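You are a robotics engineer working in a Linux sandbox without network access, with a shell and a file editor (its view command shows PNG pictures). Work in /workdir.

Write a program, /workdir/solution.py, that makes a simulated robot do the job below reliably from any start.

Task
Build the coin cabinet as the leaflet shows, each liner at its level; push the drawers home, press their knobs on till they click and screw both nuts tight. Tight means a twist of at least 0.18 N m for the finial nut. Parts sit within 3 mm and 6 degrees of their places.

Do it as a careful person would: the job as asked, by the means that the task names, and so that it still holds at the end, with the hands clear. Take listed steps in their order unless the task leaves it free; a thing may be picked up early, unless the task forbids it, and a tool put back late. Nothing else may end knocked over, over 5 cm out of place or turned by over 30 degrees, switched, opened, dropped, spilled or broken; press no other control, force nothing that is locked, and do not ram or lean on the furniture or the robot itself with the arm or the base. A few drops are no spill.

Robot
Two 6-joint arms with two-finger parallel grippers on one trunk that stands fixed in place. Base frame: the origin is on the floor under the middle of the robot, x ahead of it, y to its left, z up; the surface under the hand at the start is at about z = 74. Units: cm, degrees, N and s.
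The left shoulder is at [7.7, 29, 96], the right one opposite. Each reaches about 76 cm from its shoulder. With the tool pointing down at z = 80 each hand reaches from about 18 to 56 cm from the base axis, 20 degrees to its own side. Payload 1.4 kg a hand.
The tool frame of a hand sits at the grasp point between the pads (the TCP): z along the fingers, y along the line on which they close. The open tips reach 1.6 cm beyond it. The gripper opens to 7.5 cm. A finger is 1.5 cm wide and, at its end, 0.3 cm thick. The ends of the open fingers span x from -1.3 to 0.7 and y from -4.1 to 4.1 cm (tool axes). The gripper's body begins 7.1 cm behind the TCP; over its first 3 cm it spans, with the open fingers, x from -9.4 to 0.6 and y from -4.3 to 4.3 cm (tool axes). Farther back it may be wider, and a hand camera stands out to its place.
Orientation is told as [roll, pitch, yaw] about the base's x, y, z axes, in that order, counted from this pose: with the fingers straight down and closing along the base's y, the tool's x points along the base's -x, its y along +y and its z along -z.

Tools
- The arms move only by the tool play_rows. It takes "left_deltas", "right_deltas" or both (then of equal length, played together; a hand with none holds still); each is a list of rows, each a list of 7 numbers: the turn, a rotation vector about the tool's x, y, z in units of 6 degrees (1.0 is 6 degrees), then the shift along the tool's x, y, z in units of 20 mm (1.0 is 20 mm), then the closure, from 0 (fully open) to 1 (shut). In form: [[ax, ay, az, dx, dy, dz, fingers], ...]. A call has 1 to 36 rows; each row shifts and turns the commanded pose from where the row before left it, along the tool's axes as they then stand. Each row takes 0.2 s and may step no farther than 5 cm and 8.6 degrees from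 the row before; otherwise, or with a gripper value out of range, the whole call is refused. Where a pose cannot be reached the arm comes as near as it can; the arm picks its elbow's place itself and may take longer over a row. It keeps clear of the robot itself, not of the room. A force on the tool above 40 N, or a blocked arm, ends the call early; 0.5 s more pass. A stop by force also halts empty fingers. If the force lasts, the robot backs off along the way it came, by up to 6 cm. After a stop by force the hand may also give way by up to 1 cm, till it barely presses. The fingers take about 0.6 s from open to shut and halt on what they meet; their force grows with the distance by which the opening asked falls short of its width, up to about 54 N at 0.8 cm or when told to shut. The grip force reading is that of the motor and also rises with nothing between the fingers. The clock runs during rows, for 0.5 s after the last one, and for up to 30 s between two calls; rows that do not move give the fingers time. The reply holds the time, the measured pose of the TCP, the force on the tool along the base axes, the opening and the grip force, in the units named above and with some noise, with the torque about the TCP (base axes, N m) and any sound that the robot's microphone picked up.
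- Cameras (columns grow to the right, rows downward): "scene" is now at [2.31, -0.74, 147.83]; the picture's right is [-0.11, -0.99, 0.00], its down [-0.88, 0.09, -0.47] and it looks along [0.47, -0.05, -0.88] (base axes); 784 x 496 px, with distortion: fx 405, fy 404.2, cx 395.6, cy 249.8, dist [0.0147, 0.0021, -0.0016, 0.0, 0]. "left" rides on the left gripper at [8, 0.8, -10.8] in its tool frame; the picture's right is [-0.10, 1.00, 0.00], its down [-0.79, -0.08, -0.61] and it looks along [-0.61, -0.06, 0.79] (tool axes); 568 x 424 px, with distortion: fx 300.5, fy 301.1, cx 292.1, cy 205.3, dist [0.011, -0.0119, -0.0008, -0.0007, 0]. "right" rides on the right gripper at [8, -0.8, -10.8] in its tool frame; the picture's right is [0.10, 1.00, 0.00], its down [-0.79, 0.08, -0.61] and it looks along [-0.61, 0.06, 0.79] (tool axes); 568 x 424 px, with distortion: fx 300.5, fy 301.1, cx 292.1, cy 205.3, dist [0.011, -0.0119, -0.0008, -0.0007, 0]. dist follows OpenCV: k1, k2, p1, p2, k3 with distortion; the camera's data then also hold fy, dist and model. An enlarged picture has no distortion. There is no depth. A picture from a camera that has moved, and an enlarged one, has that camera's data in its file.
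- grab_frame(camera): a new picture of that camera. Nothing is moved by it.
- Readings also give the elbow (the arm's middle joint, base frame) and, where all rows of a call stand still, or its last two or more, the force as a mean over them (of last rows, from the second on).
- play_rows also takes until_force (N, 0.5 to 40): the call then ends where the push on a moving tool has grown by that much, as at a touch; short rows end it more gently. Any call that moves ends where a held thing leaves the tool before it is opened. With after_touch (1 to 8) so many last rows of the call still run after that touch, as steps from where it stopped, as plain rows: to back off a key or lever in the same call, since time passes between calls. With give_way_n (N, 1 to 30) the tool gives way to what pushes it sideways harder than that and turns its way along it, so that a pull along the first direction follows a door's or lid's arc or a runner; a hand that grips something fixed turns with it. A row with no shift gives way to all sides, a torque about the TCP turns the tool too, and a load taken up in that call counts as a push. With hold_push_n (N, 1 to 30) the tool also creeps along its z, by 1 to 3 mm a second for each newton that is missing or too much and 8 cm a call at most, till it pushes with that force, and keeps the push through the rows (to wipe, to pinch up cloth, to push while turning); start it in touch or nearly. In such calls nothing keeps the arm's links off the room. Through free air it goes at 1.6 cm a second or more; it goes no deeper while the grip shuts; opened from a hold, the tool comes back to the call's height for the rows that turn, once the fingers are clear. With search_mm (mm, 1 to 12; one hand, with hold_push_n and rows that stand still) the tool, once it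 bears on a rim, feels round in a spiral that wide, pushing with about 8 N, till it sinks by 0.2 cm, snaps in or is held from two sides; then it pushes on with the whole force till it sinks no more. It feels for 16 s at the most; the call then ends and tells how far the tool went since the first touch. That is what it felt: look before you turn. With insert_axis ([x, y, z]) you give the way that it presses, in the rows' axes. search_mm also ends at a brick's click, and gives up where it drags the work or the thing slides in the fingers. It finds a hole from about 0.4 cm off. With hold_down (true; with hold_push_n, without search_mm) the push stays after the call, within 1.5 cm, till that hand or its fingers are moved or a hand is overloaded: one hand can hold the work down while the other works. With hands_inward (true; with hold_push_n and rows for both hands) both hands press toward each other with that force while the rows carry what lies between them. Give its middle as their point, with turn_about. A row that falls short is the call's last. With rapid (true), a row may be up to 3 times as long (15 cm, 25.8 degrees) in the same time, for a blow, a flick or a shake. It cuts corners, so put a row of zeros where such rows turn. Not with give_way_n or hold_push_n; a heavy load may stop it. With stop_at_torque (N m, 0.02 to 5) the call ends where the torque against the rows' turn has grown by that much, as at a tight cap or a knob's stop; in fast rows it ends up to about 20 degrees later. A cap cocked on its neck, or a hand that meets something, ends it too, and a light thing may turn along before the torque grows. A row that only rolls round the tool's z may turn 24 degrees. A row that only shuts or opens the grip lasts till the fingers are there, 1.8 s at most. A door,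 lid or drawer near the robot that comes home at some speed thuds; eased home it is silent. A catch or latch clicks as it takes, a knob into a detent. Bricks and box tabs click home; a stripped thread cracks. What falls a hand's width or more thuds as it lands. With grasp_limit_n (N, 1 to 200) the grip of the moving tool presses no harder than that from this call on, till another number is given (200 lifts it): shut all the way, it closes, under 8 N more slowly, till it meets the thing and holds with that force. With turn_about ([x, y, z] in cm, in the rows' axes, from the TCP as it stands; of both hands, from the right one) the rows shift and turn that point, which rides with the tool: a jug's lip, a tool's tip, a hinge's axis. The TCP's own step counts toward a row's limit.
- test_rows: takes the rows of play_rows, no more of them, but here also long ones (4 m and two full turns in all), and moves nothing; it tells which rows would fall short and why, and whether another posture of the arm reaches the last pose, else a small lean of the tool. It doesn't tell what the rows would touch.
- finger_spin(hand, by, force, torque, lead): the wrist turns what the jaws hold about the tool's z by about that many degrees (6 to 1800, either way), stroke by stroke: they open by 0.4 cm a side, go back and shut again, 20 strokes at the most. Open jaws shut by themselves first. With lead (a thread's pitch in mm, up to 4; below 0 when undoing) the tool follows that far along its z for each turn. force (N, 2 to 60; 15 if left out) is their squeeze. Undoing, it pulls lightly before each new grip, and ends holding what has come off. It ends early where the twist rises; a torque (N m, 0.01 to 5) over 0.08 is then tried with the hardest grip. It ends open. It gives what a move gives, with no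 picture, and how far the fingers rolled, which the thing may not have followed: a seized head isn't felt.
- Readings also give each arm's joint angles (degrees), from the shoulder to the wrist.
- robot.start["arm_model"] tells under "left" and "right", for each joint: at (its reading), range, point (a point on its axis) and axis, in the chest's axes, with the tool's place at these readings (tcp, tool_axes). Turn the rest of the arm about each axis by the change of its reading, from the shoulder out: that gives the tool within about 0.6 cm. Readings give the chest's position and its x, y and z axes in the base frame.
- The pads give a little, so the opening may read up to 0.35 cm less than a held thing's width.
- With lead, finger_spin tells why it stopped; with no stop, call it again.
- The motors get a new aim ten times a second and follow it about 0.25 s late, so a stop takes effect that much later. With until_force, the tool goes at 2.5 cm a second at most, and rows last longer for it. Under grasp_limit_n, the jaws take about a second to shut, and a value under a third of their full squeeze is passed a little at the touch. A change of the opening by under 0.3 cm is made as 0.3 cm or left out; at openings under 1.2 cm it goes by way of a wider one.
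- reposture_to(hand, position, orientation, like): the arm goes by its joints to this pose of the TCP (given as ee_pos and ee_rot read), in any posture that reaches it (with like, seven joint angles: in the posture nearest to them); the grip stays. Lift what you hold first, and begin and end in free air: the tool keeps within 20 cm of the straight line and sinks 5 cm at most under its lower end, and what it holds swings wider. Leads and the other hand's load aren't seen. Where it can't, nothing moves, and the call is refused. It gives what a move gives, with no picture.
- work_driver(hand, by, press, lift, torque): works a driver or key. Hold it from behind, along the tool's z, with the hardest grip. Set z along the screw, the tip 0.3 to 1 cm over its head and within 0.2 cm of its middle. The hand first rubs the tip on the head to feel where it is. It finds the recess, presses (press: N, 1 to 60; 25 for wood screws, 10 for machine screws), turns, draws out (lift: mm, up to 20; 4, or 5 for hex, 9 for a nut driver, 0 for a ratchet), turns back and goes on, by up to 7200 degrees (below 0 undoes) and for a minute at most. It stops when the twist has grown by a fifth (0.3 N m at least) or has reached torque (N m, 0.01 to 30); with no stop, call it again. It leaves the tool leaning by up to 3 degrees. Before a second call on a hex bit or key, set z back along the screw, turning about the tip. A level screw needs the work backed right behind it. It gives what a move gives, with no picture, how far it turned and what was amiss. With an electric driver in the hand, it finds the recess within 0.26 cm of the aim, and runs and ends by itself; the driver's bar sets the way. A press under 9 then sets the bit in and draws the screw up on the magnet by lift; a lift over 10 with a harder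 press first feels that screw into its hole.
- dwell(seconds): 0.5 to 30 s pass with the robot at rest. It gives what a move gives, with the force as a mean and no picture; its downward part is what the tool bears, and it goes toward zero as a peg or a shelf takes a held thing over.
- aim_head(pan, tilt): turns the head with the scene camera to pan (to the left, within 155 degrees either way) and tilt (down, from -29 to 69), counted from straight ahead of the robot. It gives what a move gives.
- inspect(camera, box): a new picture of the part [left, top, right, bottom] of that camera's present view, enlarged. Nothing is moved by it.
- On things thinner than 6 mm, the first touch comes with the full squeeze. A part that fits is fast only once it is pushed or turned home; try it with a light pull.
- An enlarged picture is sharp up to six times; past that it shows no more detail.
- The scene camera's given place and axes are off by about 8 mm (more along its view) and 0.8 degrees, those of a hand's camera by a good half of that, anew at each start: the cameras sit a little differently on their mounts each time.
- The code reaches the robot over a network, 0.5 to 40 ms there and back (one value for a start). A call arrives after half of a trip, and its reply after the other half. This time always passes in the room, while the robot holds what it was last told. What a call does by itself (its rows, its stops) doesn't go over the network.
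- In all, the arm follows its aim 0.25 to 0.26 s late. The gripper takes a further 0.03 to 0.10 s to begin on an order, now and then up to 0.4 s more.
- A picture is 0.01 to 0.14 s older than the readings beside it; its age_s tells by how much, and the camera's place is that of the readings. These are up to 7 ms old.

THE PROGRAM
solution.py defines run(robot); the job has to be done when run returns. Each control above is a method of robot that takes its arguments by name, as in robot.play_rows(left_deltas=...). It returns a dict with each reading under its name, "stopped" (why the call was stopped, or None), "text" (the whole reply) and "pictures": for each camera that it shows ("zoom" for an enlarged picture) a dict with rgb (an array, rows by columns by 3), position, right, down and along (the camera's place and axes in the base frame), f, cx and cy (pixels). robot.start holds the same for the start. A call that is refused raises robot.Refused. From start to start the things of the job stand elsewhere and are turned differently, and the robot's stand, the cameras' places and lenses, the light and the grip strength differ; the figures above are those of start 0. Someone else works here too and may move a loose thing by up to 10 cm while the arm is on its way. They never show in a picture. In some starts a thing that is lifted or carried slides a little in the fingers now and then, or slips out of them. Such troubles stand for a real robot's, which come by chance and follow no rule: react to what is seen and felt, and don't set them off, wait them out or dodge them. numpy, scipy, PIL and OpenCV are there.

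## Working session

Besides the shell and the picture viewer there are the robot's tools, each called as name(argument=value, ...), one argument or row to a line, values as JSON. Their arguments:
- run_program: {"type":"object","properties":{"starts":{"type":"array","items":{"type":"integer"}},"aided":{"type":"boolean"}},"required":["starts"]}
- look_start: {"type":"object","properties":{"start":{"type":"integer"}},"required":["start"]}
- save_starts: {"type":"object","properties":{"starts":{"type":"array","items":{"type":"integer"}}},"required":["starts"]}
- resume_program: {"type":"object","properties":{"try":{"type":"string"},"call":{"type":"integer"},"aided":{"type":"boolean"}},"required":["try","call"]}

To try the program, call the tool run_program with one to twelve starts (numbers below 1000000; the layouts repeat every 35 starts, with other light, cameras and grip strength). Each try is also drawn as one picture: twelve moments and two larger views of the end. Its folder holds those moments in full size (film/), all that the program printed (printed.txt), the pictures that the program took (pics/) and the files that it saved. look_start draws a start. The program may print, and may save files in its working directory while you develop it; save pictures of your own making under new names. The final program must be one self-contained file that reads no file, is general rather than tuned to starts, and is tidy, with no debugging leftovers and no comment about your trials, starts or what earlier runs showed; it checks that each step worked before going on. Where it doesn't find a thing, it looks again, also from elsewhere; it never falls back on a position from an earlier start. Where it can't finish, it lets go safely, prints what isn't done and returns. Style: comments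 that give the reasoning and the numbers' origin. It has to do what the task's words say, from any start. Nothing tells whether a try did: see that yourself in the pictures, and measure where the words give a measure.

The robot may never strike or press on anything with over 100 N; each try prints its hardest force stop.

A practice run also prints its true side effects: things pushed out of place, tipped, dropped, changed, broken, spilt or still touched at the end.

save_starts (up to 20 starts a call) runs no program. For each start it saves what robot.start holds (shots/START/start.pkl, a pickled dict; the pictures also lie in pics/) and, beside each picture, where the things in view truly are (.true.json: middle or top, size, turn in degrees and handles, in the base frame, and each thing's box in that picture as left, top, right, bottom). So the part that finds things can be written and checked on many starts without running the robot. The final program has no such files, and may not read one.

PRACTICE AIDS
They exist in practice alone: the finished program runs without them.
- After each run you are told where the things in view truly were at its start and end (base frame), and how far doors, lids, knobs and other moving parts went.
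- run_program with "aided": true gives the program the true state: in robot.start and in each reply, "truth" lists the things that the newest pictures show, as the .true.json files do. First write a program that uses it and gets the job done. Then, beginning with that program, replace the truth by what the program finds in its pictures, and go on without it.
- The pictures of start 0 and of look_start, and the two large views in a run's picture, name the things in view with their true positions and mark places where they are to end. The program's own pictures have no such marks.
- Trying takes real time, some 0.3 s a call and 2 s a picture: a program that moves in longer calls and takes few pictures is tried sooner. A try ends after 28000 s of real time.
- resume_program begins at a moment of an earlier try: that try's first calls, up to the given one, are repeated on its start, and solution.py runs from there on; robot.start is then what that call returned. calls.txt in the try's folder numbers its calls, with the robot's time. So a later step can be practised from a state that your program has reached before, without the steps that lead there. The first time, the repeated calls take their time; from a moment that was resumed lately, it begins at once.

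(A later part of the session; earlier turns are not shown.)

View /workdir/v/a.jpg

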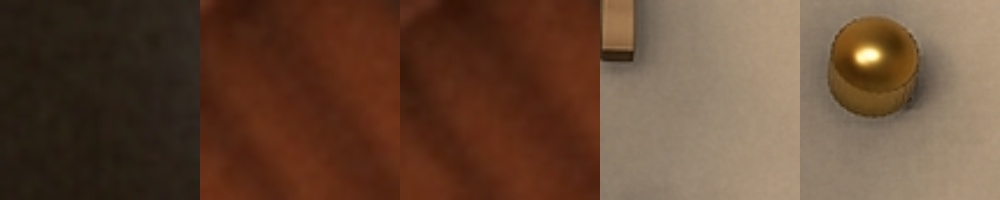

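```bash
cd /workdir; ls; wc -l src/*; ls dev; ls runs | tail -20
```

```text
dev
mm.py
mont.py
pics
runs
shots
solution.py
src
start0
v
    13 src/0_head.py
    99 src/a_math.py
   223 src/b_parts.py
   299 src/c_vision.py
    64 src/d_kin.py
   184 src/e_find.py
   197 src/f_plan.py
   217 src/g_arm.py
   364 src/h_bench.py
   215 src/i_grips.py
   508 src/j_hands.py
   396 src/k_job.py
    21 src/y_run.py
  2800 total
G.json
b1.py
b2.py
b3.py
b4.py
b5.py
b6.py
ck.py
d.sh
dry.sh
e0.py
e1.py
e2.py
e3.py
e4.py
e5.py
e6.py
ed.py
ex.py
f1.py
g1.py
g2.py
g3.py
geo.py
k1.py
k2.py
k3.py
l
l1.py
l2.py
lib.py
mk.sh
p1.py
p2.py
pa
pb.py
pb2.py
pb3.py
pb4.py
prelude.py
rs.py
s1.py
sh.py
sum.sh
t1.py
t2.py
t3.py
t4.py
t5.py
t6.py
t7.py
t8.py
t9.py
world.py
x1.py
x2.py
x3.py
x4.py
037_start0
038_start0
039_start0
040_start1
040_start2
040_start3
040_start4
040_start5
040_start6
041_start0
042_start1
042_start10
042_start2
042_start3
042_start4
042_start5
042_start6
042_start7
042_start8
042_start9
```

```bash
cd /workdir; cat src/0_head.py src/a_math.py src/b_parts.py
```

```text
"""Builds the coin cabinet with two soft arms, guided by the head's and the hands' cameras."""
import contextlib
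import itertools
import math
import re
import pickle, sys, time  #DBG

import cv2
import numpy as np
from scipy.linalg import block_diag
from scipy.optimize import linear_sum_assignment
from scipy.spatial.distance import cdist
from scipy.spatial.transform import Rotation
# ---------------------------------------------------------------------------
# Poses are 4 x 4 matrices in cm; angles that people read are in degrees.
# ---------------------------------------------------------------------------
EX, EY, EZ = np.eye(3)


def unit(v):
    v = np.asarray(v, float)
    return v / np.linalg.norm(v, axis=-1, keepdims=True)


def turn(vector):
    """Rotation matrix of a rotation vector in radians."""
    return cv2.Rodrigues(np.asarray(vector, float))[0]


def rot(axis, degrees):
    return turn(np.asarray(axis, float) * math.radians(degrees))


def shortest_turn(a, b):
    """The rotation that takes the unit vector a to b."""
    axis = np.cross(a, b)
    return turn(unit(axis + 1e-12) * math.atan2(np.linalg.norm(axis), a @ b))


def rotvec(R):
    return Rotation.from_matrix(R[:3, :3]).as_rotvec()


def pose(p=(0, 0, 0), R=None):
    T = np.eye(4)
    T[:3, 3] = p
    if R is not None:
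        T[:3, :3] = R
    return T


def flat_pose(x, y, z, yaw):
    return pose((x, y, z), rot(EZ, yaw))


def inv(T):
    return pose(-T[:3, :3].T @ T[:3, 3], T[:3, :3].T)


def at(T, points):
    return np.asarray(points, float) @ T[:3, :3].T + T[:3, 3]


def shifted(T, v):
    """One pose or many, moved by v in the parent's axes."""
    T = np.array(T)
    T[..., :3, 3] += v
    return T


def nudged(T, twist):
    """T shifted by twist[:3] and turned about its own origin by twist[3:], in its parent's axes."""
    return pose(T[:3, 3] + twist[:3], turn(twist[3:]) @ T[:3, :3])


def gap(A, B):
    """The twist for which nudged(B, twist) is A."""
    return np.r_[A[:3, 3] - B[:3, 3], rotvec(A[:3, :3] @ B[:3, :3].T)]


def apart(A, B):
    """Distance (cm) and angle (degrees) between two poses."""
    d = gap(A, B)
    return np.linalg.norm(d[:3]), math.degrees(np.linalg.norm(d[3:]))


def yaw_of(T):
    return math.degrees(math.atan2(T[1, 0], T[0, 0]))


def wrap(angle, period=360.0):
    return (angle + period / 2) % period - period / 2


def spread(shift, angle):
    """Covariance of a twist from its standard deviations in cm and degrees."""
    return np.diag(np.r_[np.broadcast_to(shift, 3), np.radians(np.broadcast_to(angle, 3))] ** 2)


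def box_distance(points, lo, hi):
    """Signed distance of points (n, 3) from boxes (m, 3), as (n, m)."""
    d = np.maximum(lo - points[:, None], points[:, None] - hi)
    return np.linalg.norm(np.maximum(d, 0), axis=2) + np.minimum(d.max(2), 0)


def corners(lo, hi):
    return np.array(list(itertools.product(*zip(lo, hi))))


def spaced(a, b, step):
    """Evenly spaced values from a to b, both included, at most step apart."""
    return np.linspace(a, b, math.ceil(np.linalg.norm(np.subtract(b, a)) / step) + 1)
# ---------------------------------------------------------------------------
# Shapes
# ---------------------------------------------------------------------------
EDGE_NOISE = 0.4    # pixels
SHAPE_ERROR = 0.025  # cm
PIXEL_CENTRE = -0.5


class Shape:
    """Boxes that hide and collide, and edges that a camera can see."""
    step = 0.2   # cm between the samples along an edge

    def __init__(self):
        self.lo, self.hi = np.zeros((0, 3)), np.zeros((0, 3))
        self.points, self.along = np.zeros((0, 3)), np.zeros((0, 3))
        self.rods = []

    def solid(self, xs, ys, zs):
        span = np.sort([xs, ys, zs], axis=1)
        self.lo, self.hi = np.vstack([self.lo, span[:, 0]]), np.vstack([self.hi, span[:, 1]])
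        self.bounds = self.lo.min(0), self.hi.max(0)
        self.corners = corners(*self.bounds)

    def edge(self, a, b):
        a, b = np.array(a, float), np.array(b, float)
        length = np.linalg.norm(b - a)
        n = int(round(length, 1) / self.step + 0.5) - 1
        if n > 0:
            self.points = np.vstack([self.points, np.linspace(a, b, n + 2)[1:-1]])
            self.along = np.vstack([self.along, np.tile((b - a) / length, (n, 1))])

    def frame(self, xs, ys, zs):
        """The edges of a box or, where one span is a single number, of a rectangle."""
        spans = [np.atleast_1d(s) for s in (xs, ys, zs)]
        for k in range(3):
            if len(spans[k]) == 2:
                for corner in itertools.product(*[s[:1] if i == k else s for i, s in enumerate(spans)]):
                    self.edge(corner, [spans[k][1] if i == k else c for i, c in enumerate(corner)])

    def block(self, xs, ys, zs):
        self.solid(xs, ys, zs)
        self.frame(xs, ys, zs)

    def ring(self, centre, radius, axis=2):
        u, v = np.eye(3)[(axis + 1) % 3], np.eye(3)[(axis + 2) % 3]
        a = np.linspace(0, 2 * np.pi, max(16, int(2 * np.pi * radius / self.step)), endpoint=False)[:, None]
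        self.points = np.vstack([self.points, centre + radius * (np.cos(a) * u + np.sin(a) * v)])
        self.along = np.vstack([self.along, np.cos(a) * v - np.sin(a) * u])

    def rod(self, a, b, radius):
        """A round bar; its two contours depend on where it is seen from."""
        a, b = np.array(a, float), np.array(b, float)
        n = max(3, int(round(np.linalg.norm(b - a), 1) / self.step))
        self.rods.append((np.linspace(a, b, n), unit(b - a), radius))

    def outline(self, eye):
        points, along = [self.points], [self.along]
        for line, axis, radius in self.rods:
            side = unit(np.cross(axis, eye - line[0]))
            points += [line + radius * side, line - radius * side]
            along += [np.tile(axis, (2 * len(line), 1))]
        return np.vstack(points), np.vstack(along)


class Turned(Shape):
    """A round part, from its profile of (z, radius) points; only its contour is trusted, as brass glints."""
    step = 0.06

    def __init__(self, profile, boxes):
        super().__init__()
        self.profile = np.array(profile, float)
        for radius, zs in boxes:
            self.solid(both(radius), both(radius), zs)

    def outline(self, eye):
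        z, r = self.profile.T
        dz, dr = np.diff(z), np.diff(r)
        # A band of the profile faces the eye within this angle of the eye's bearing.
        limit = (r[:-1] * dz + dr * (eye[2] - z[:-1])) / np.maximum(math.hypot(*eye[:2]) * dz, 1e-9)
        half = np.arccos(np.clip(limit, -1, 1))
        corners = np.array([(k, half[i]) for i in range(len(dz)) for k in (i, i + 1)])
        path = np.c_[z[corners[:, 0].astype(int)], r[corners[:, 0].astype(int)], corners[:, 1]]
        samples = []
        for a, b in zip(path, path[1:]):
            if a[2] == b[2] and a[2] in (0, np.pi):
                continue
            n = max(1, round(math.hypot(*(b - a)[:2], a[1] * (b[2] - a[2])) / self.step))
            samples += [(a + (b - a) * (i + 0.5) / n, b - a) for i in range(n) if np.abs(b - a).max() > 1e-6]
        if not samples:
            return self.points, self.along
        (height, radius, angle), (up, out, around) = np.array(samples).transpose(1, 2, 0)
        points, along = [], []
        for hand in (-1, 1):
            bearing = math.atan2(eye[1], eye[0]) + hand * angle
            radial = np.c_[np.cos(bearing), np.sin(bearing), 0 * bearing]
            points.append(radius[:, None] * radial + height[:, None] * EZ)
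            along.append(out[:, None] * radial + (hand * around * radius)[:, None] * np.cross(EZ, radial) + up[:, None] * EZ)
        points, along = np.vstack(points), unit(np.vstack(along) + 1e-9)
        ray = points[:, None] + np.linspace(0.1, 3, 20)[:, None] * unit(eye - points)[:, None]
        inside = np.hypot(ray[..., 0], ray[..., 1]) < np.interp(ray[..., 2], z, r, 0, 0) - 0.02
        shown = ~inside.any(1)
        return points[shown], along[shown]


def both(x):
    return -x, x


# The kit, measured in the cameras' pictures. Each part's frame lies under its middle, with x
# toward the cabinet's back and y to the left as it is built in; the plinth's frame is the cabinet's.
TABLE_Z, TRAY_HEIGHT, TOP_REST = 74.0, 0.8, 1.6
PLINTH_HEIGHT, ROD_Y, ROD_TIP = 1.68, 6.5, 15.9
SIDE_FOOT, SIDE_HEIGHT, RAIL_TOPS = 1.38, 12.0, (3.33, 6.14, 8.95)
TOP_FOOT, TOP_THICKNESS = SIDE_FOOT + SIDE_HEIGHT, 1.17
DRAWER_FRONT, DRAWER_LEVELS = -5.46, (PLINTH_HEIGHT,) + tuple(SIDE_FOOT + z for z in RAIL_TOPS)
DRAWER_LENGTH, DRAWER_WALL, LINER_SEAT = 9.57, 1.2, (4.94, 0, 0.36)
KNOB_HOLE, KNOB_LENGTH, PIN_LENGTH = 1.2, 1.8, 0.7
# A nut sits on the rod's tip this far above the top, and its thread takes it down by a millimetre a turn.
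NUT_WIDTH, NUT_RUN, NUT_PITCH = 2.6, 0.65, 0.1
WELL_RADII = {'green': 0.95, 'red': 1.01, 'blue': 1.12, 'orange': 1.28}


def plinth_shape():
    s = Shape()
    s.block(both(6.6), both(8.5), (0, PLINTH_HEIGHT))
    s.frame(-6.68, both(2.22), (0.27, 1.45))
    for k in both(1):
        s.frame(both(5.59), (k * 5.76, k * 7.3), PLINTH_HEIGHT)
        s.rod((0, k * ROD_Y, PLINTH_HEIGHT + 0.3), (0, k * ROD_Y, ROD_TIP - 0.4), 0.24)
        s.solid(both(0.16), (k * ROD_Y - 0.16, k * ROD_Y + 0.16), (PLINTH_HEIGHT, ROD_TIP))
    return s


def side_shape(inward):
    s = Shape()
    s.block(both(5.5), both(0.66), (0, SIDE_HEIGHT))
    s.ring((0, 0, SIDE_HEIGHT), 0.35)
    proud = (inward * 0.66, inward * 1.22)
    for z in RAIL_TOPS:
        s.block((-5.42, 4.12), proud, (z - 0.3, z))
    for strip in ((4.12, 4.5), (5.12, 5.49)):
        s.block(strip, proud, (0.53, SIDE_HEIGHT - 0.53))
    return s


def back_shape():
    s = Shape()
    s.block(both(0.25), both(5.75), (0, 11.5))
    return s


def drawer_shape():
    """Its frame lies under the middle of the front face."""
    s = Shape()
    s.block((0, 0.79), both(5.74), (0, 2.3))
    s.ring((0, 0, KNOB_HOLE), 0.46, 0)
    s.frame((0.79, 9.57), both(5.73), (0, 1.2))
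    s.frame((0.79, 9.09), both(5.22), (0.36, 1.2))
    s.solid((0.79, 9.57), both(5.73), (0, 0.36))
    s.solid((9.09, 9.57), both(5.73), (0, 1.2))
    for k in both(1):
        s.solid((0.79, 9.57), (k * 5.22, k * 5.73), (0, 1.2))
    return s


def liner_shape(well):
    s = Shape()
    s.block(both(4.05), both(5.1), (0, 0.55))
    s.block(both(0.21), both(1.35), (0.55, 1.8))
    for x, y in itertools.product(both(2.2), (-3.3, 0, 3.3)):
        s.ring((x, y, 0.55), well)
    return s


def top_shape():
    s = Shape()
    s.block(both(6.1), both(8.0), (0, TOP_THICKNESS))
    s.block((-2.76, 1.1), both(2.96), (TOP_THICKNESS, 2.4))
    s.frame((4.48, 5.08), both(4.54), TOP_THICKNESS)
    for y in both(ROD_Y):
        s.ring((0, y, TOP_THICKNESS), 0.35)
    return s


def board_shape():
    s = Shape()
    s.block(both(0.3), both(4.5), (0, 4.0))
    s.frame(-0.31, both(3.65), (1.69, 3.6))
    return s


def tray_shape(half_width, holders):
    s = Shape()
    s.block(both(17.24), both(half_width), (0, TRAY_HEIGHT))
    s.frame(both(16.77), both(half_width - 0.47), TRAY_HEIGHT)
    for xs, ys, height in holders:
        s.block(xs, ys, (TRAY_HEIGHT, TRAY_HEIGHT + height))
    return s


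def slab(xs, ys, zs):
    s = Shape()
    s.solid(xs, ys, zs)
    return s


KNOB_HOLDERS = [(-14.0 + 5.2 * i, -13.22) for i in range(4)]
SHAPES = {
    'plinth': plinth_shape(), 'left side': side_shape(-1), 'right side': side_shape(1), 'back': back_shape(),
    'drawer': drawer_shape(), 'top': top_shape(), 'board': board_shape(),
    **{colour: liner_shape(well) for colour, well in WELL_RADII.items()},
    # A knob's frame lies where its pin leaves it, with z away from the pin.
    'knob': Turned([(-0.7, 0), (-0.7, 0.29), (-0.63, 0.35), (0, 0.35), (0, 0.7), (0.4, 0.9), (1.5, 0.9), (1.8, 0.6), (1.8, 0)],
                   [(0.3, (-0.7, 0)), (0.8, (0, 1.8))]),
    'nut': Turned([(0, 0), (0, 1.3), (1.6, 1.3), (1.6, 1.24), (1.95, 1.02), (2.25, 0.58), (2.42, 0)],
                  [(1.15, (0, 1.8)), (0.7, (1.8, 2.4))]),
    'left tray': tray_shape(15.5, [((8.55, 11.45), (2.85, 15.15), 0.3), ((8.55, 11.45), (-15.15, -2.85), 0.3),
                                   ((14.38, 16.02), both(6.49), 2.3)]),
    'right tray': tray_shape(15.97, [((14.3, 16.2), (-14.73, -4.35), 1.1)]
                             + [((x - 1.02, x + 1.02), (y - 1.02, y + 1.02), 0.68) for x, y in KNOB_HOLDERS]),
}
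# The top lies on battens.
SHAPES['right tray'].solid((4.9, 16.7), (-0.6, 15.0), (TRAY_HEIGHT, TOP_REST - 0.05))
```

```bash
cd /workdir; cat src/c_vision.py src/d_kin.py
```

```text
# ---------------------------------------------------------------------------
# Seeing: the known shapes are laid over the pictures and pulled onto the edges in them.
# ---------------------------------------------------------------------------
class Body:
    """A part, a hand or a camera: a pose in its parent's frame and how well that is known."""
    found = True

    def __init__(self, name, shape=None, T=None, cov=None, parent=None):
        self.name, self.shape, self.parent = name, shape, parent
        self.T = np.eye(4) if T is None else T
        self.cov = spread(1, 3) if cov is None else cov

    @property
    def world(self):
        return self.T if self.parent is None else self.parent.world @ self.T

    def move_to(self, world):
        self.T = world if self.parent is None else inv(self.parent.world) @ world

    def attach(self, parent):
        world, self.parent = self.world, parent
        self.move_to(world)

    def lineage(self):
        return [self] + ([] if self.parent is None else self.parent.lineage())


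def camera_pose(picture):
    axes = np.column_stack([picture['right'], picture['down'], picture['along']])
    return pose(picture['position'], Rotation.from_matrix(axes).as_matrix())


class View:
    """One picture with its lens. The camera is a Body, so that a fit can correct it."""

    def __init__(self, picture, camera):
        self.camera = camera
        self.rgb = np.ascontiguousarray(picture['rgb'])
        self.size = np.array(self.rgb.shape[1::-1])
        self.f = np.array([picture['f'], picture.get('fy', picture['f'])], float)
        self.centre = np.array([picture['cx'], picture['cy']], float) + PIXEL_CENTRE
        self.dist = np.array(picture.get('dist', np.zeros(5)), float)
        # A soft logarithm makes an edge in shadow count like one in the light.
        self.tone = np.log(cv2.GaussianBlur(self.rgb.astype(np.float32), (0, 0), 0.7) + 25.0)
        self.usable = np.zeros(self.rgb.shape[:2], np.uint8)
        self.usable[3:-5, 3:-3] = 1

    def project(self, points):
        """Pixels and depths of points in the base frame."""
        c = at(inv(self.camera.world), points)
        depth = c[..., 2]
        x, y = (np.clip(c[..., i] / np.maximum(depth, 0.1), -2, 2) for i in (0, 1))
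        k1, k2, p1, p2, k3 = self.dist
        r2 = np.minimum(x * x + y * y, 2.5)
        radial = 1 + r2 * (k1 + r2 * (k2 + r2 * k3))
        xd = x * radial + 2 * p1 * x * y + p2 * (r2 + 2 * x * x)
        yd = y * radial + p1 * (r2 + 2 * y * y) + 2 * p2 * x * y
        return np.stack([xd, yd], -1) * self.f + self.centre, depth

    def rays(self, pixels):
        K = np.array([[self.f[0], 0, self.centre[0]], [0, self.f[1], self.centre[1]], [0, 0, 1]])
        xy = cv2.undistortPoints(np.asarray(pixels, float).reshape(-1, 1, 2), K, self.dist)[:, 0]
        return unit(np.c_[xy, np.ones(len(xy))]) @ self.camera.world[:3, :3].T

    def on_level(self, pixels, z):
        """Where the rays through these pixels meet the level z."""
        d, eye = self.rays(pixels), self.camera.world[:3, 3]
        return eye + d * ((z - eye[2]) / d[:, 2:])

    def shows(self, pixels):
        px = np.rint(pixels).astype(int)
        ok = np.all((px >= 0) & (px < self.size), axis=-1)
        px = np.clip(px, 0, self.size - 1)
        return ok & (self.usable[px[..., 1], px[..., 0]] > 0)

    def cover(self, points):
        """Leave out the part of the picture that a solid with these corners takes up."""
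        fill_hull(self.usable, self.project(points)[0], 0)

    def cover_balls(self, centres, radii):
        sight = unit(centres - self.camera.world[:3, 3])
        u = unit(np.cross(sight, self.camera.world[:3, 1]))
        angles = np.linspace(0, 2 * np.pi, 10, endpoint=False)[:, None, None]
        pixels, depths = self.project(centres + (1.1 * radii + 0.2)[:, None] * (np.cos(angles) * u + np.sin(angles) * np.cross(sight, u)))
        for k in np.flatnonzero(depths.min(0) > 1):
            fill_hull(self.usable, pixels[:, k], 0)

    def sample(self, image, pixels):
        grid = np.asarray(pixels, np.float32)
        shape = grid.shape[:-1]
        grid = grid.reshape(shape[0], -1, 2)
        out = cv2.remap(image, grid[..., 0], grid[..., 1], cv2.INTER_LINEAR, borderMode=cv2.BORDER_REPLICATE)
        return out.reshape(shape + image.shape[2:])


def hidden(points, eye, bodies):
    """Which points are cut off from the eye by a solid of one of the bodies."""
    out = np.zeros(len(points), bool)
    start = points + 0.04 * unit(eye - points)
    for body in bodies:
        back = inv(body.world)
        p = at(back, start)
        d = at(back, eye) - p
        d[np.abs(d) < 1e-9] = 1e-9
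        lo, hi = body.shape.bounds
        a, b = (lo - p) / d, (hi - p) / d
        near = np.flatnonzero(~out & (np.maximum(np.minimum(a, b).max(1), 0) < np.minimum(np.maximum(a, b).min(1), 1)))
        if len(near):
            p, d = p[near, None], d[near, None]
            a, b = (body.shape.lo + 0.005 - p) / d, (body.shape.hi - 0.005 - p) / d
            out[near] = (np.maximum(np.minimum(a, b).max(2), 0) < np.minimum(np.maximum(a, b).min(2), 1)).any(1)
    return out


class Trace:
    """The visible outline of one body in one view, with the picture's edges across it."""

    def __init__(self, view, body, blockers, reach):
        self.view, self.body, self.reach = view, body, reach
        T, eye = body.world, view.camera.world[:3, 3]
        local, along = body.shape.outline(at(inv(T), eye))
        points = at(T, local)
        px, depth = view.project(points)
        step = view.project(at(T, local + 0.02 * along))[0] - px
        length = np.linalg.norm(step, axis=1)
        per_cm = view.f[0] / np.maximum(depth, 1)
        # Edges seen end on tell nothing, and samples nearer than 3 pixels tell the same.
        keep = (depth > 2) & view.shows(px) & (length > 0.005 * per_cm)
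        share = np.minimum(length / 0.02 * body.shape.step / 3.0, 1)
        keep &= np.diff(np.floor(np.cumsum(share)), prepend=0) > 0
        self.index = np.flatnonzero(keep)
        blockers = [b for b in blockers if b is not body or not isinstance(b.shape, Turned)]
        if len(self.index):
            self.index = self.index[~hidden(points[self.index], eye, blockers)]
        self.local, self.pixels = local[self.index], px[self.index]
        self.noise = np.hypot(EDGE_NOISE, SHAPE_ERROR * per_cm[self.index])
        self.count = len(self.index)
        if self.count:
            tangent = unit(step[self.index])
            self.normal = tangent[:, ::-1] * (1, -1)
            if reach:
                self.read_edges(tangent)

    def read_edges(self, tangent):
        view = self.view
        across = np.arange(-self.reach - 3, self.reach + 4)
        line = self.pixels[:, None] + across[:, None] * self.normal[:, None]
        strip = line[:, :, None] + np.arange(-2, 3)[:, None] * tangent[:, None, None]
        tone = view.sample(view.tone, strip).mean(2)
        slope = (tone[:, 2:] - tone[:, :-2]) / 2
        grey = slope.mean(2, keepdims=True)
        # A change of hue counts more than one of brightness, which grain and shadows also make.
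        power = np.sqrt(grey[..., 0] ** 2 + 2 * ((slope - grey) ** 2).sum(2))
        left, mid, right = power[:, 1:-3], power[:, 2:-2], power[:, 3:-1]
        crisp = mid - 0.7 * np.minimum(power[:, :-4], power[:, 4:])
        peak = (mid > left) & (mid >= right) & view.shows(line[:, 3:-3])
        self.strength = np.where(peak, np.clip((crisp - 0.006) / 0.03, 0, 1), 0)
        self.offset = across[3:-3] + 0.5 * (left - right) / np.minimum(left - 2 * mid + right, -1e-9) * peak

    def moved(self):
        """How far each sample now lies across its edge from where the picture was read."""
        return ((self.view.project(at(self.body.world, self.local))[0] - self.pixels) * self.normal).sum(1)

    def slopes(self, free):
        """Derivatives of moved() by the twists of the free bodies."""
        view = self.view
        points = at(self.body.world, self.local)
        cam = view.camera.world
        c = at(inv(cam), points)
        n = self.normal * view.f
        g = (np.c_[n, -(n * c[:, :2]).sum(1) / c[:, 2]] / c[:, 2:]) @ cam[:3, :3].T
        J = np.zeros((self.count, 6 * len(free)))
        carried, carrying = self.body.lineage(), view.camera.lineage()
        for i, body in enumerate(free):
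            sign = (body in carried) - (body in carrying)
            if sign:
                axes = np.eye(3) if body.parent is None else body.parent.world[:3, :3]
                J[:, 6 * i:6 * i + 6] = sign * np.c_[g @ axes, np.cross(points - body.world[:3, 3], g) @ axes]
        return J

    def match(self, width):
        """Per sample, the way to the likeliest edge within about width pixels, and its weight."""
        way = self.offset - self.moved()[:, None]
        merit = self.strength * np.exp(-0.5 * (way / width) ** 2)
        best = merit.argmax(1)
        rows = np.arange(self.count)
        return way[rows, best], merit[rows, best]

    def commit(self):
        """Forget all edges but the ones on which the samples lie now."""
        way = np.abs(self.offset - self.moved()[:, None]) + 99 * (self.strength == 0)
        self.strength = self.strength * ((way == way.min(1, keepdims=True)) & (way < 1.2 + self.noise[:, None]))


def coarse_search(traces, free, prior, rng):
    """The twist, drawn from the prior, under which most samples fall on edges."""
    J = np.vstack([t.slopes(free) for t in traces])
    reach = traces[0].reach
    strength = np.vstack([t.strength for t in traces]).astype(np.float32)
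    pick = rng.permutation(len(J))[:500]
    J, strength = J[pick], strength[pick]
    root = np.linalg.cholesky(prior)
    # Search along the few directions of the prior that move the outline most.
    _, gain, basis = np.linalg.svd(J @ root / math.sqrt(len(J)), full_matrices=False)
    basis = basis[gain > 0.5]
    if not len(basis):
        return np.zeros(len(prior))
    gain = gain[:len(basis)]
    A = (J @ root @ basis.T).astype(np.float32)
    rows = np.arange(len(J))[:, None] * (2 * reach + 3)
    draws = rng.normal(size=(len(basis), 2500)) * 1.3
    draws[:, 0] = 0
    for width in np.geomspace(max(reach / 8, 1.2), 1.0, 5):
        ridge = np.zeros_like(strength)
        for k in range(-int(3 * width), int(3 * width) + 1):
            moved = np.roll(strength, k, 1)
            moved[:, :max(k, 0)] = moved[:, moved.shape[1] + min(k, 0):] = 0
            ridge = np.maximum(ridge, moved * math.exp(-0.5 * (k / width) ** 2))
        ridge = np.pad(ridge, ((0, 0), (1, 1))).ravel()
        cols = np.clip(np.rint(A @ draws.astype(np.float32)).astype(int) + reach + 1, 0, 2 * reach + 2)
        score = ridge[rows + cols].mean(0) - 0.002 * (draws ** 2).sum(0)
        elite = draws[:, np.argsort(-score)[:40]]
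        draws = np.repeat(elite, 25, 1)
        draws += rng.normal(size=draws.shape) * np.minimum(0.7 * width / gain, 0.6)[:, None]
        draws[:, ::25] = elite
    return root @ basis.T @ elite[:, 0]


def doubt_of(bodies):
    return block_diag(*[b.cov + 1e-12 * np.eye(6) for b in bodies])


def set_poses(bodies, poses):
    for body, T in zip(bodies, poses):
        body.T = T


def nudge_all(bodies, twist):
    for i, body in enumerate(bodies):
        body.T = nudged(body.T, twist[6 * i:6 * i + 6])


def refine(traces, free, start, widths):
    """Least squares on the traces' matches, and on the free bodies' poses as they were at the start.

    Each free body gets its new covariance as .found_cov.
    """
    info = np.linalg.inv(doubt_of(free))
    for width in widths:
        off = np.concatenate([gap(b.T, T) for b, T in zip(free, start)])
        H, pull = info.copy(), -info @ off
        for t in traces:
            way, weight = t.match(width)
            J = t.slopes(free)
            # Neighbouring samples share their errors: a trace counts as 30 samples at most.
            weight = weight * min(1, 30 / t.count) / t.noise ** 2
            H += J.T @ (J * weight[:, None])
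            pull += J.T @ (way * weight)
        nudge_all(free, np.linalg.solve(H, pull))
    cov = np.linalg.inv(H)
    for i, body in enumerate(free):
        body.found_cov = cov[6 * i:6 * i + 6, 6 * i:6 * i + 6]


def fit(views, seen, free, blockers, searches=None, start=None):
    """Correct the poses of the free bodies so that the seen ones lie on the views' edges.

    searches lists pairs like (seen, free) for which a coarse search comes first. The free bodies' doubts
    are counted from start, or else from where they are. Returns the traces.
    """
    rng = np.random.default_rng(0)
    start = start or [b.T for b in free]

    def trace(bodies, reach):
        traces = [Trace(v, b, blockers, reach) for v in views for b in bodies]
        return [t for t in traces if t.count >= 3]

    for shown, moved in [(seen, free)] if searches is None else searches:
        traces = trace(shown, 0)
        if traces:
            J = np.vstack([t.slopes(moved) for t in traces])
            doubt = np.percentile(np.sqrt(((J @ doubt_of(moved)) * J).sum(1)), 85)
            if doubt > 1.0:
                traces = trace(shown, int(np.clip(3 * doubt + 2, 5, 70)))
                nudge_all(moved, coarse_search(traces, moved, doubt_of(moved), rng))
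    for widths in ((2.5, 2.0, 1.5), (1.5, 1.0, 1.0, 0.8, 0.8)):
        traces = trace(seen, 6)
        refine(traces, free, start, widths)
    return traces


def support(traces, bodies):
    """The share of the bodies' visible outline that lies on edges, and the number of samples that do."""
    good = total = 0
    for t in traces:
        if t.body in bodies:
            way, weight = t.match(0.7 + 0.7 * t.noise[:, None])
            good, total = good + int(((np.abs(way) < 0.8 + t.noise) & (weight > 0.15)).sum()), total + t.count
    return good / max(total, 1), good
# ---------------------------------------------------------------------------
# The arm's geometry, reduced from robot.start["arm_model"]. Joint vectors here are
# (azimuth, shoulder, elbow, wrist pitch, wrist yaw, roll) in degrees, the last two
# counted from a straight wrist with the camera under it. All functions take many at once.
# ---------------------------------------------------------------------------
SHOULDER_OUT, UPPER_ARM, FOREARM, FOREARM_BEND, WRIST_LINK = 2.0, 26.4, 25.22, 13.76, 7.4
TCP_FROM_WRIST = np.array([4.4, 0.0, 16.64])
JOINT_LOW = np.array([-100, -88, 2, -88, -88, -118.0])
JOINT_HIGH = np.array([100, 118, 175, 88, 88, 118.0])


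def skeleton(q, base):
    """Shoulder, elbow, forearm's end, wrist centre and wrist motor as (..., 5, 3), and the tool's pose."""
    azimuth, shoulder, elbow, pitch, yaw, roll = np.moveaxis(np.radians(q), -1, 0)[..., None]
    out = np.cos(azimuth) * EX + np.sin(azimuth) * EY
    across = np.cos(azimuth) * EY - np.sin(azimuth) * EX

    def leaning(angle):
        return np.sin(angle) * out + np.cos(angle) * EZ

    link, under = leaning(shoulder + elbow + pitch), leaning(shoulder + elbow + pitch + np.pi / 2)
    steps = [base + SHOULDER_OUT * out, UPPER_ARM * leaning(shoulder),
             FOREARM * leaning(shoulder + elbow - math.radians(FOREARM_BEND)), WRIST_LINK * link, -4.5 * under]
    joints = np.cumsum(np.stack(steps, -2), -2)
    z = np.cos(yaw) * link + np.sin(yaw) * across
    side = np.cos(yaw) * across - np.sin(yaw) * link
    T = np.zeros(np.shape(q)[:-1] + (4, 4))
    T[..., :3, 0] = np.cos(roll) * under + np.sin(roll) * side
    T[..., :3, 1] = np.cos(roll) * side - np.sin(roll) * under
    T[..., :3, 2] = z
    T[..., :3, 3] = joints[..., 3, :] + T[..., :3, :3] @ TCP_FROM_WRIST
    T[..., 3, 3] = 1
    return joints, T


def posture(T, base, offsets=0):
    """Joint readings for tool poses, and how many degrees they keep from the limits (< 0: beyond)."""
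    x, z = T[..., :3, 0], T[..., :3, 2]
    wrist = T[..., :3, 3] - T[..., :3, :3] @ TCP_FROM_WRIST - base
    azimuth = np.arctan2(wrist[..., 1], wrist[..., 0])
    c, s = np.cos(azimuth), np.sin(azimuth)
    yaw = np.arcsin(np.clip(c * z[..., 1] - s * z[..., 0], -1, 1))
    lean = np.arctan2(c * z[..., 0] + s * z[..., 1], z[..., 2]) % (2 * np.pi)
    x_out, x_across = c * x[..., 0] + s * x[..., 1], c * x[..., 1] - s * x[..., 0]
    x_link = np.sin(lean) * x_out + np.cos(lean) * x[..., 2]
    roll = np.arctan2(np.cos(yaw) * x_across - np.sin(yaw) * x_link, np.cos(lean) * x_out - np.sin(lean) * x[..., 2])
    r = np.hypot(wrist[..., 0], wrist[..., 1]) - SHOULDER_OUT - WRIST_LINK * np.sin(lean)
    h = wrist[..., 2] - WRIST_LINK * np.cos(lean)
    cos_bend = (r * r + h * h - UPPER_ARM ** 2 - FOREARM ** 2) / (2 * UPPER_ARM * FOREARM)
    bend = np.arccos(np.clip(cos_bend, -1, 1))
    shoulder = np.arctan2(r, h) - np.arctan2(FOREARM * np.sin(bend), UPPER_ARM + FOREARM * np.cos(bend))
    elbow = bend + math.radians(FOREARM_BEND)
    q = np.degrees(np.stack([azimuth, shoulder, elbow, lean - shoulder - elbow, yaw, roll], -1)) - offsets
    slack = np.minimum(q - JOINT_LOW, JOINT_HIGH - q).min(-1)
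    # Near full stretch a centimetre of reach counts like 5 degrees of a joint.
    return q, np.minimum(slack, 5 * (UPPER_ARM + FOREARM - np.hypot(r, h)))


def line(A, B, step=1.0, angle=5.0):
    """Poses from A (left out) straight to B, no farther apart than step (cm) and angle."""
    distance, turned = apart(A, B)
    n = max(1, math.ceil(distance / step), math.ceil(turned / angle))
    d = gap(B, A)
    return [nudged(A, d * i / n) for i in range(1, n + 1)]
```

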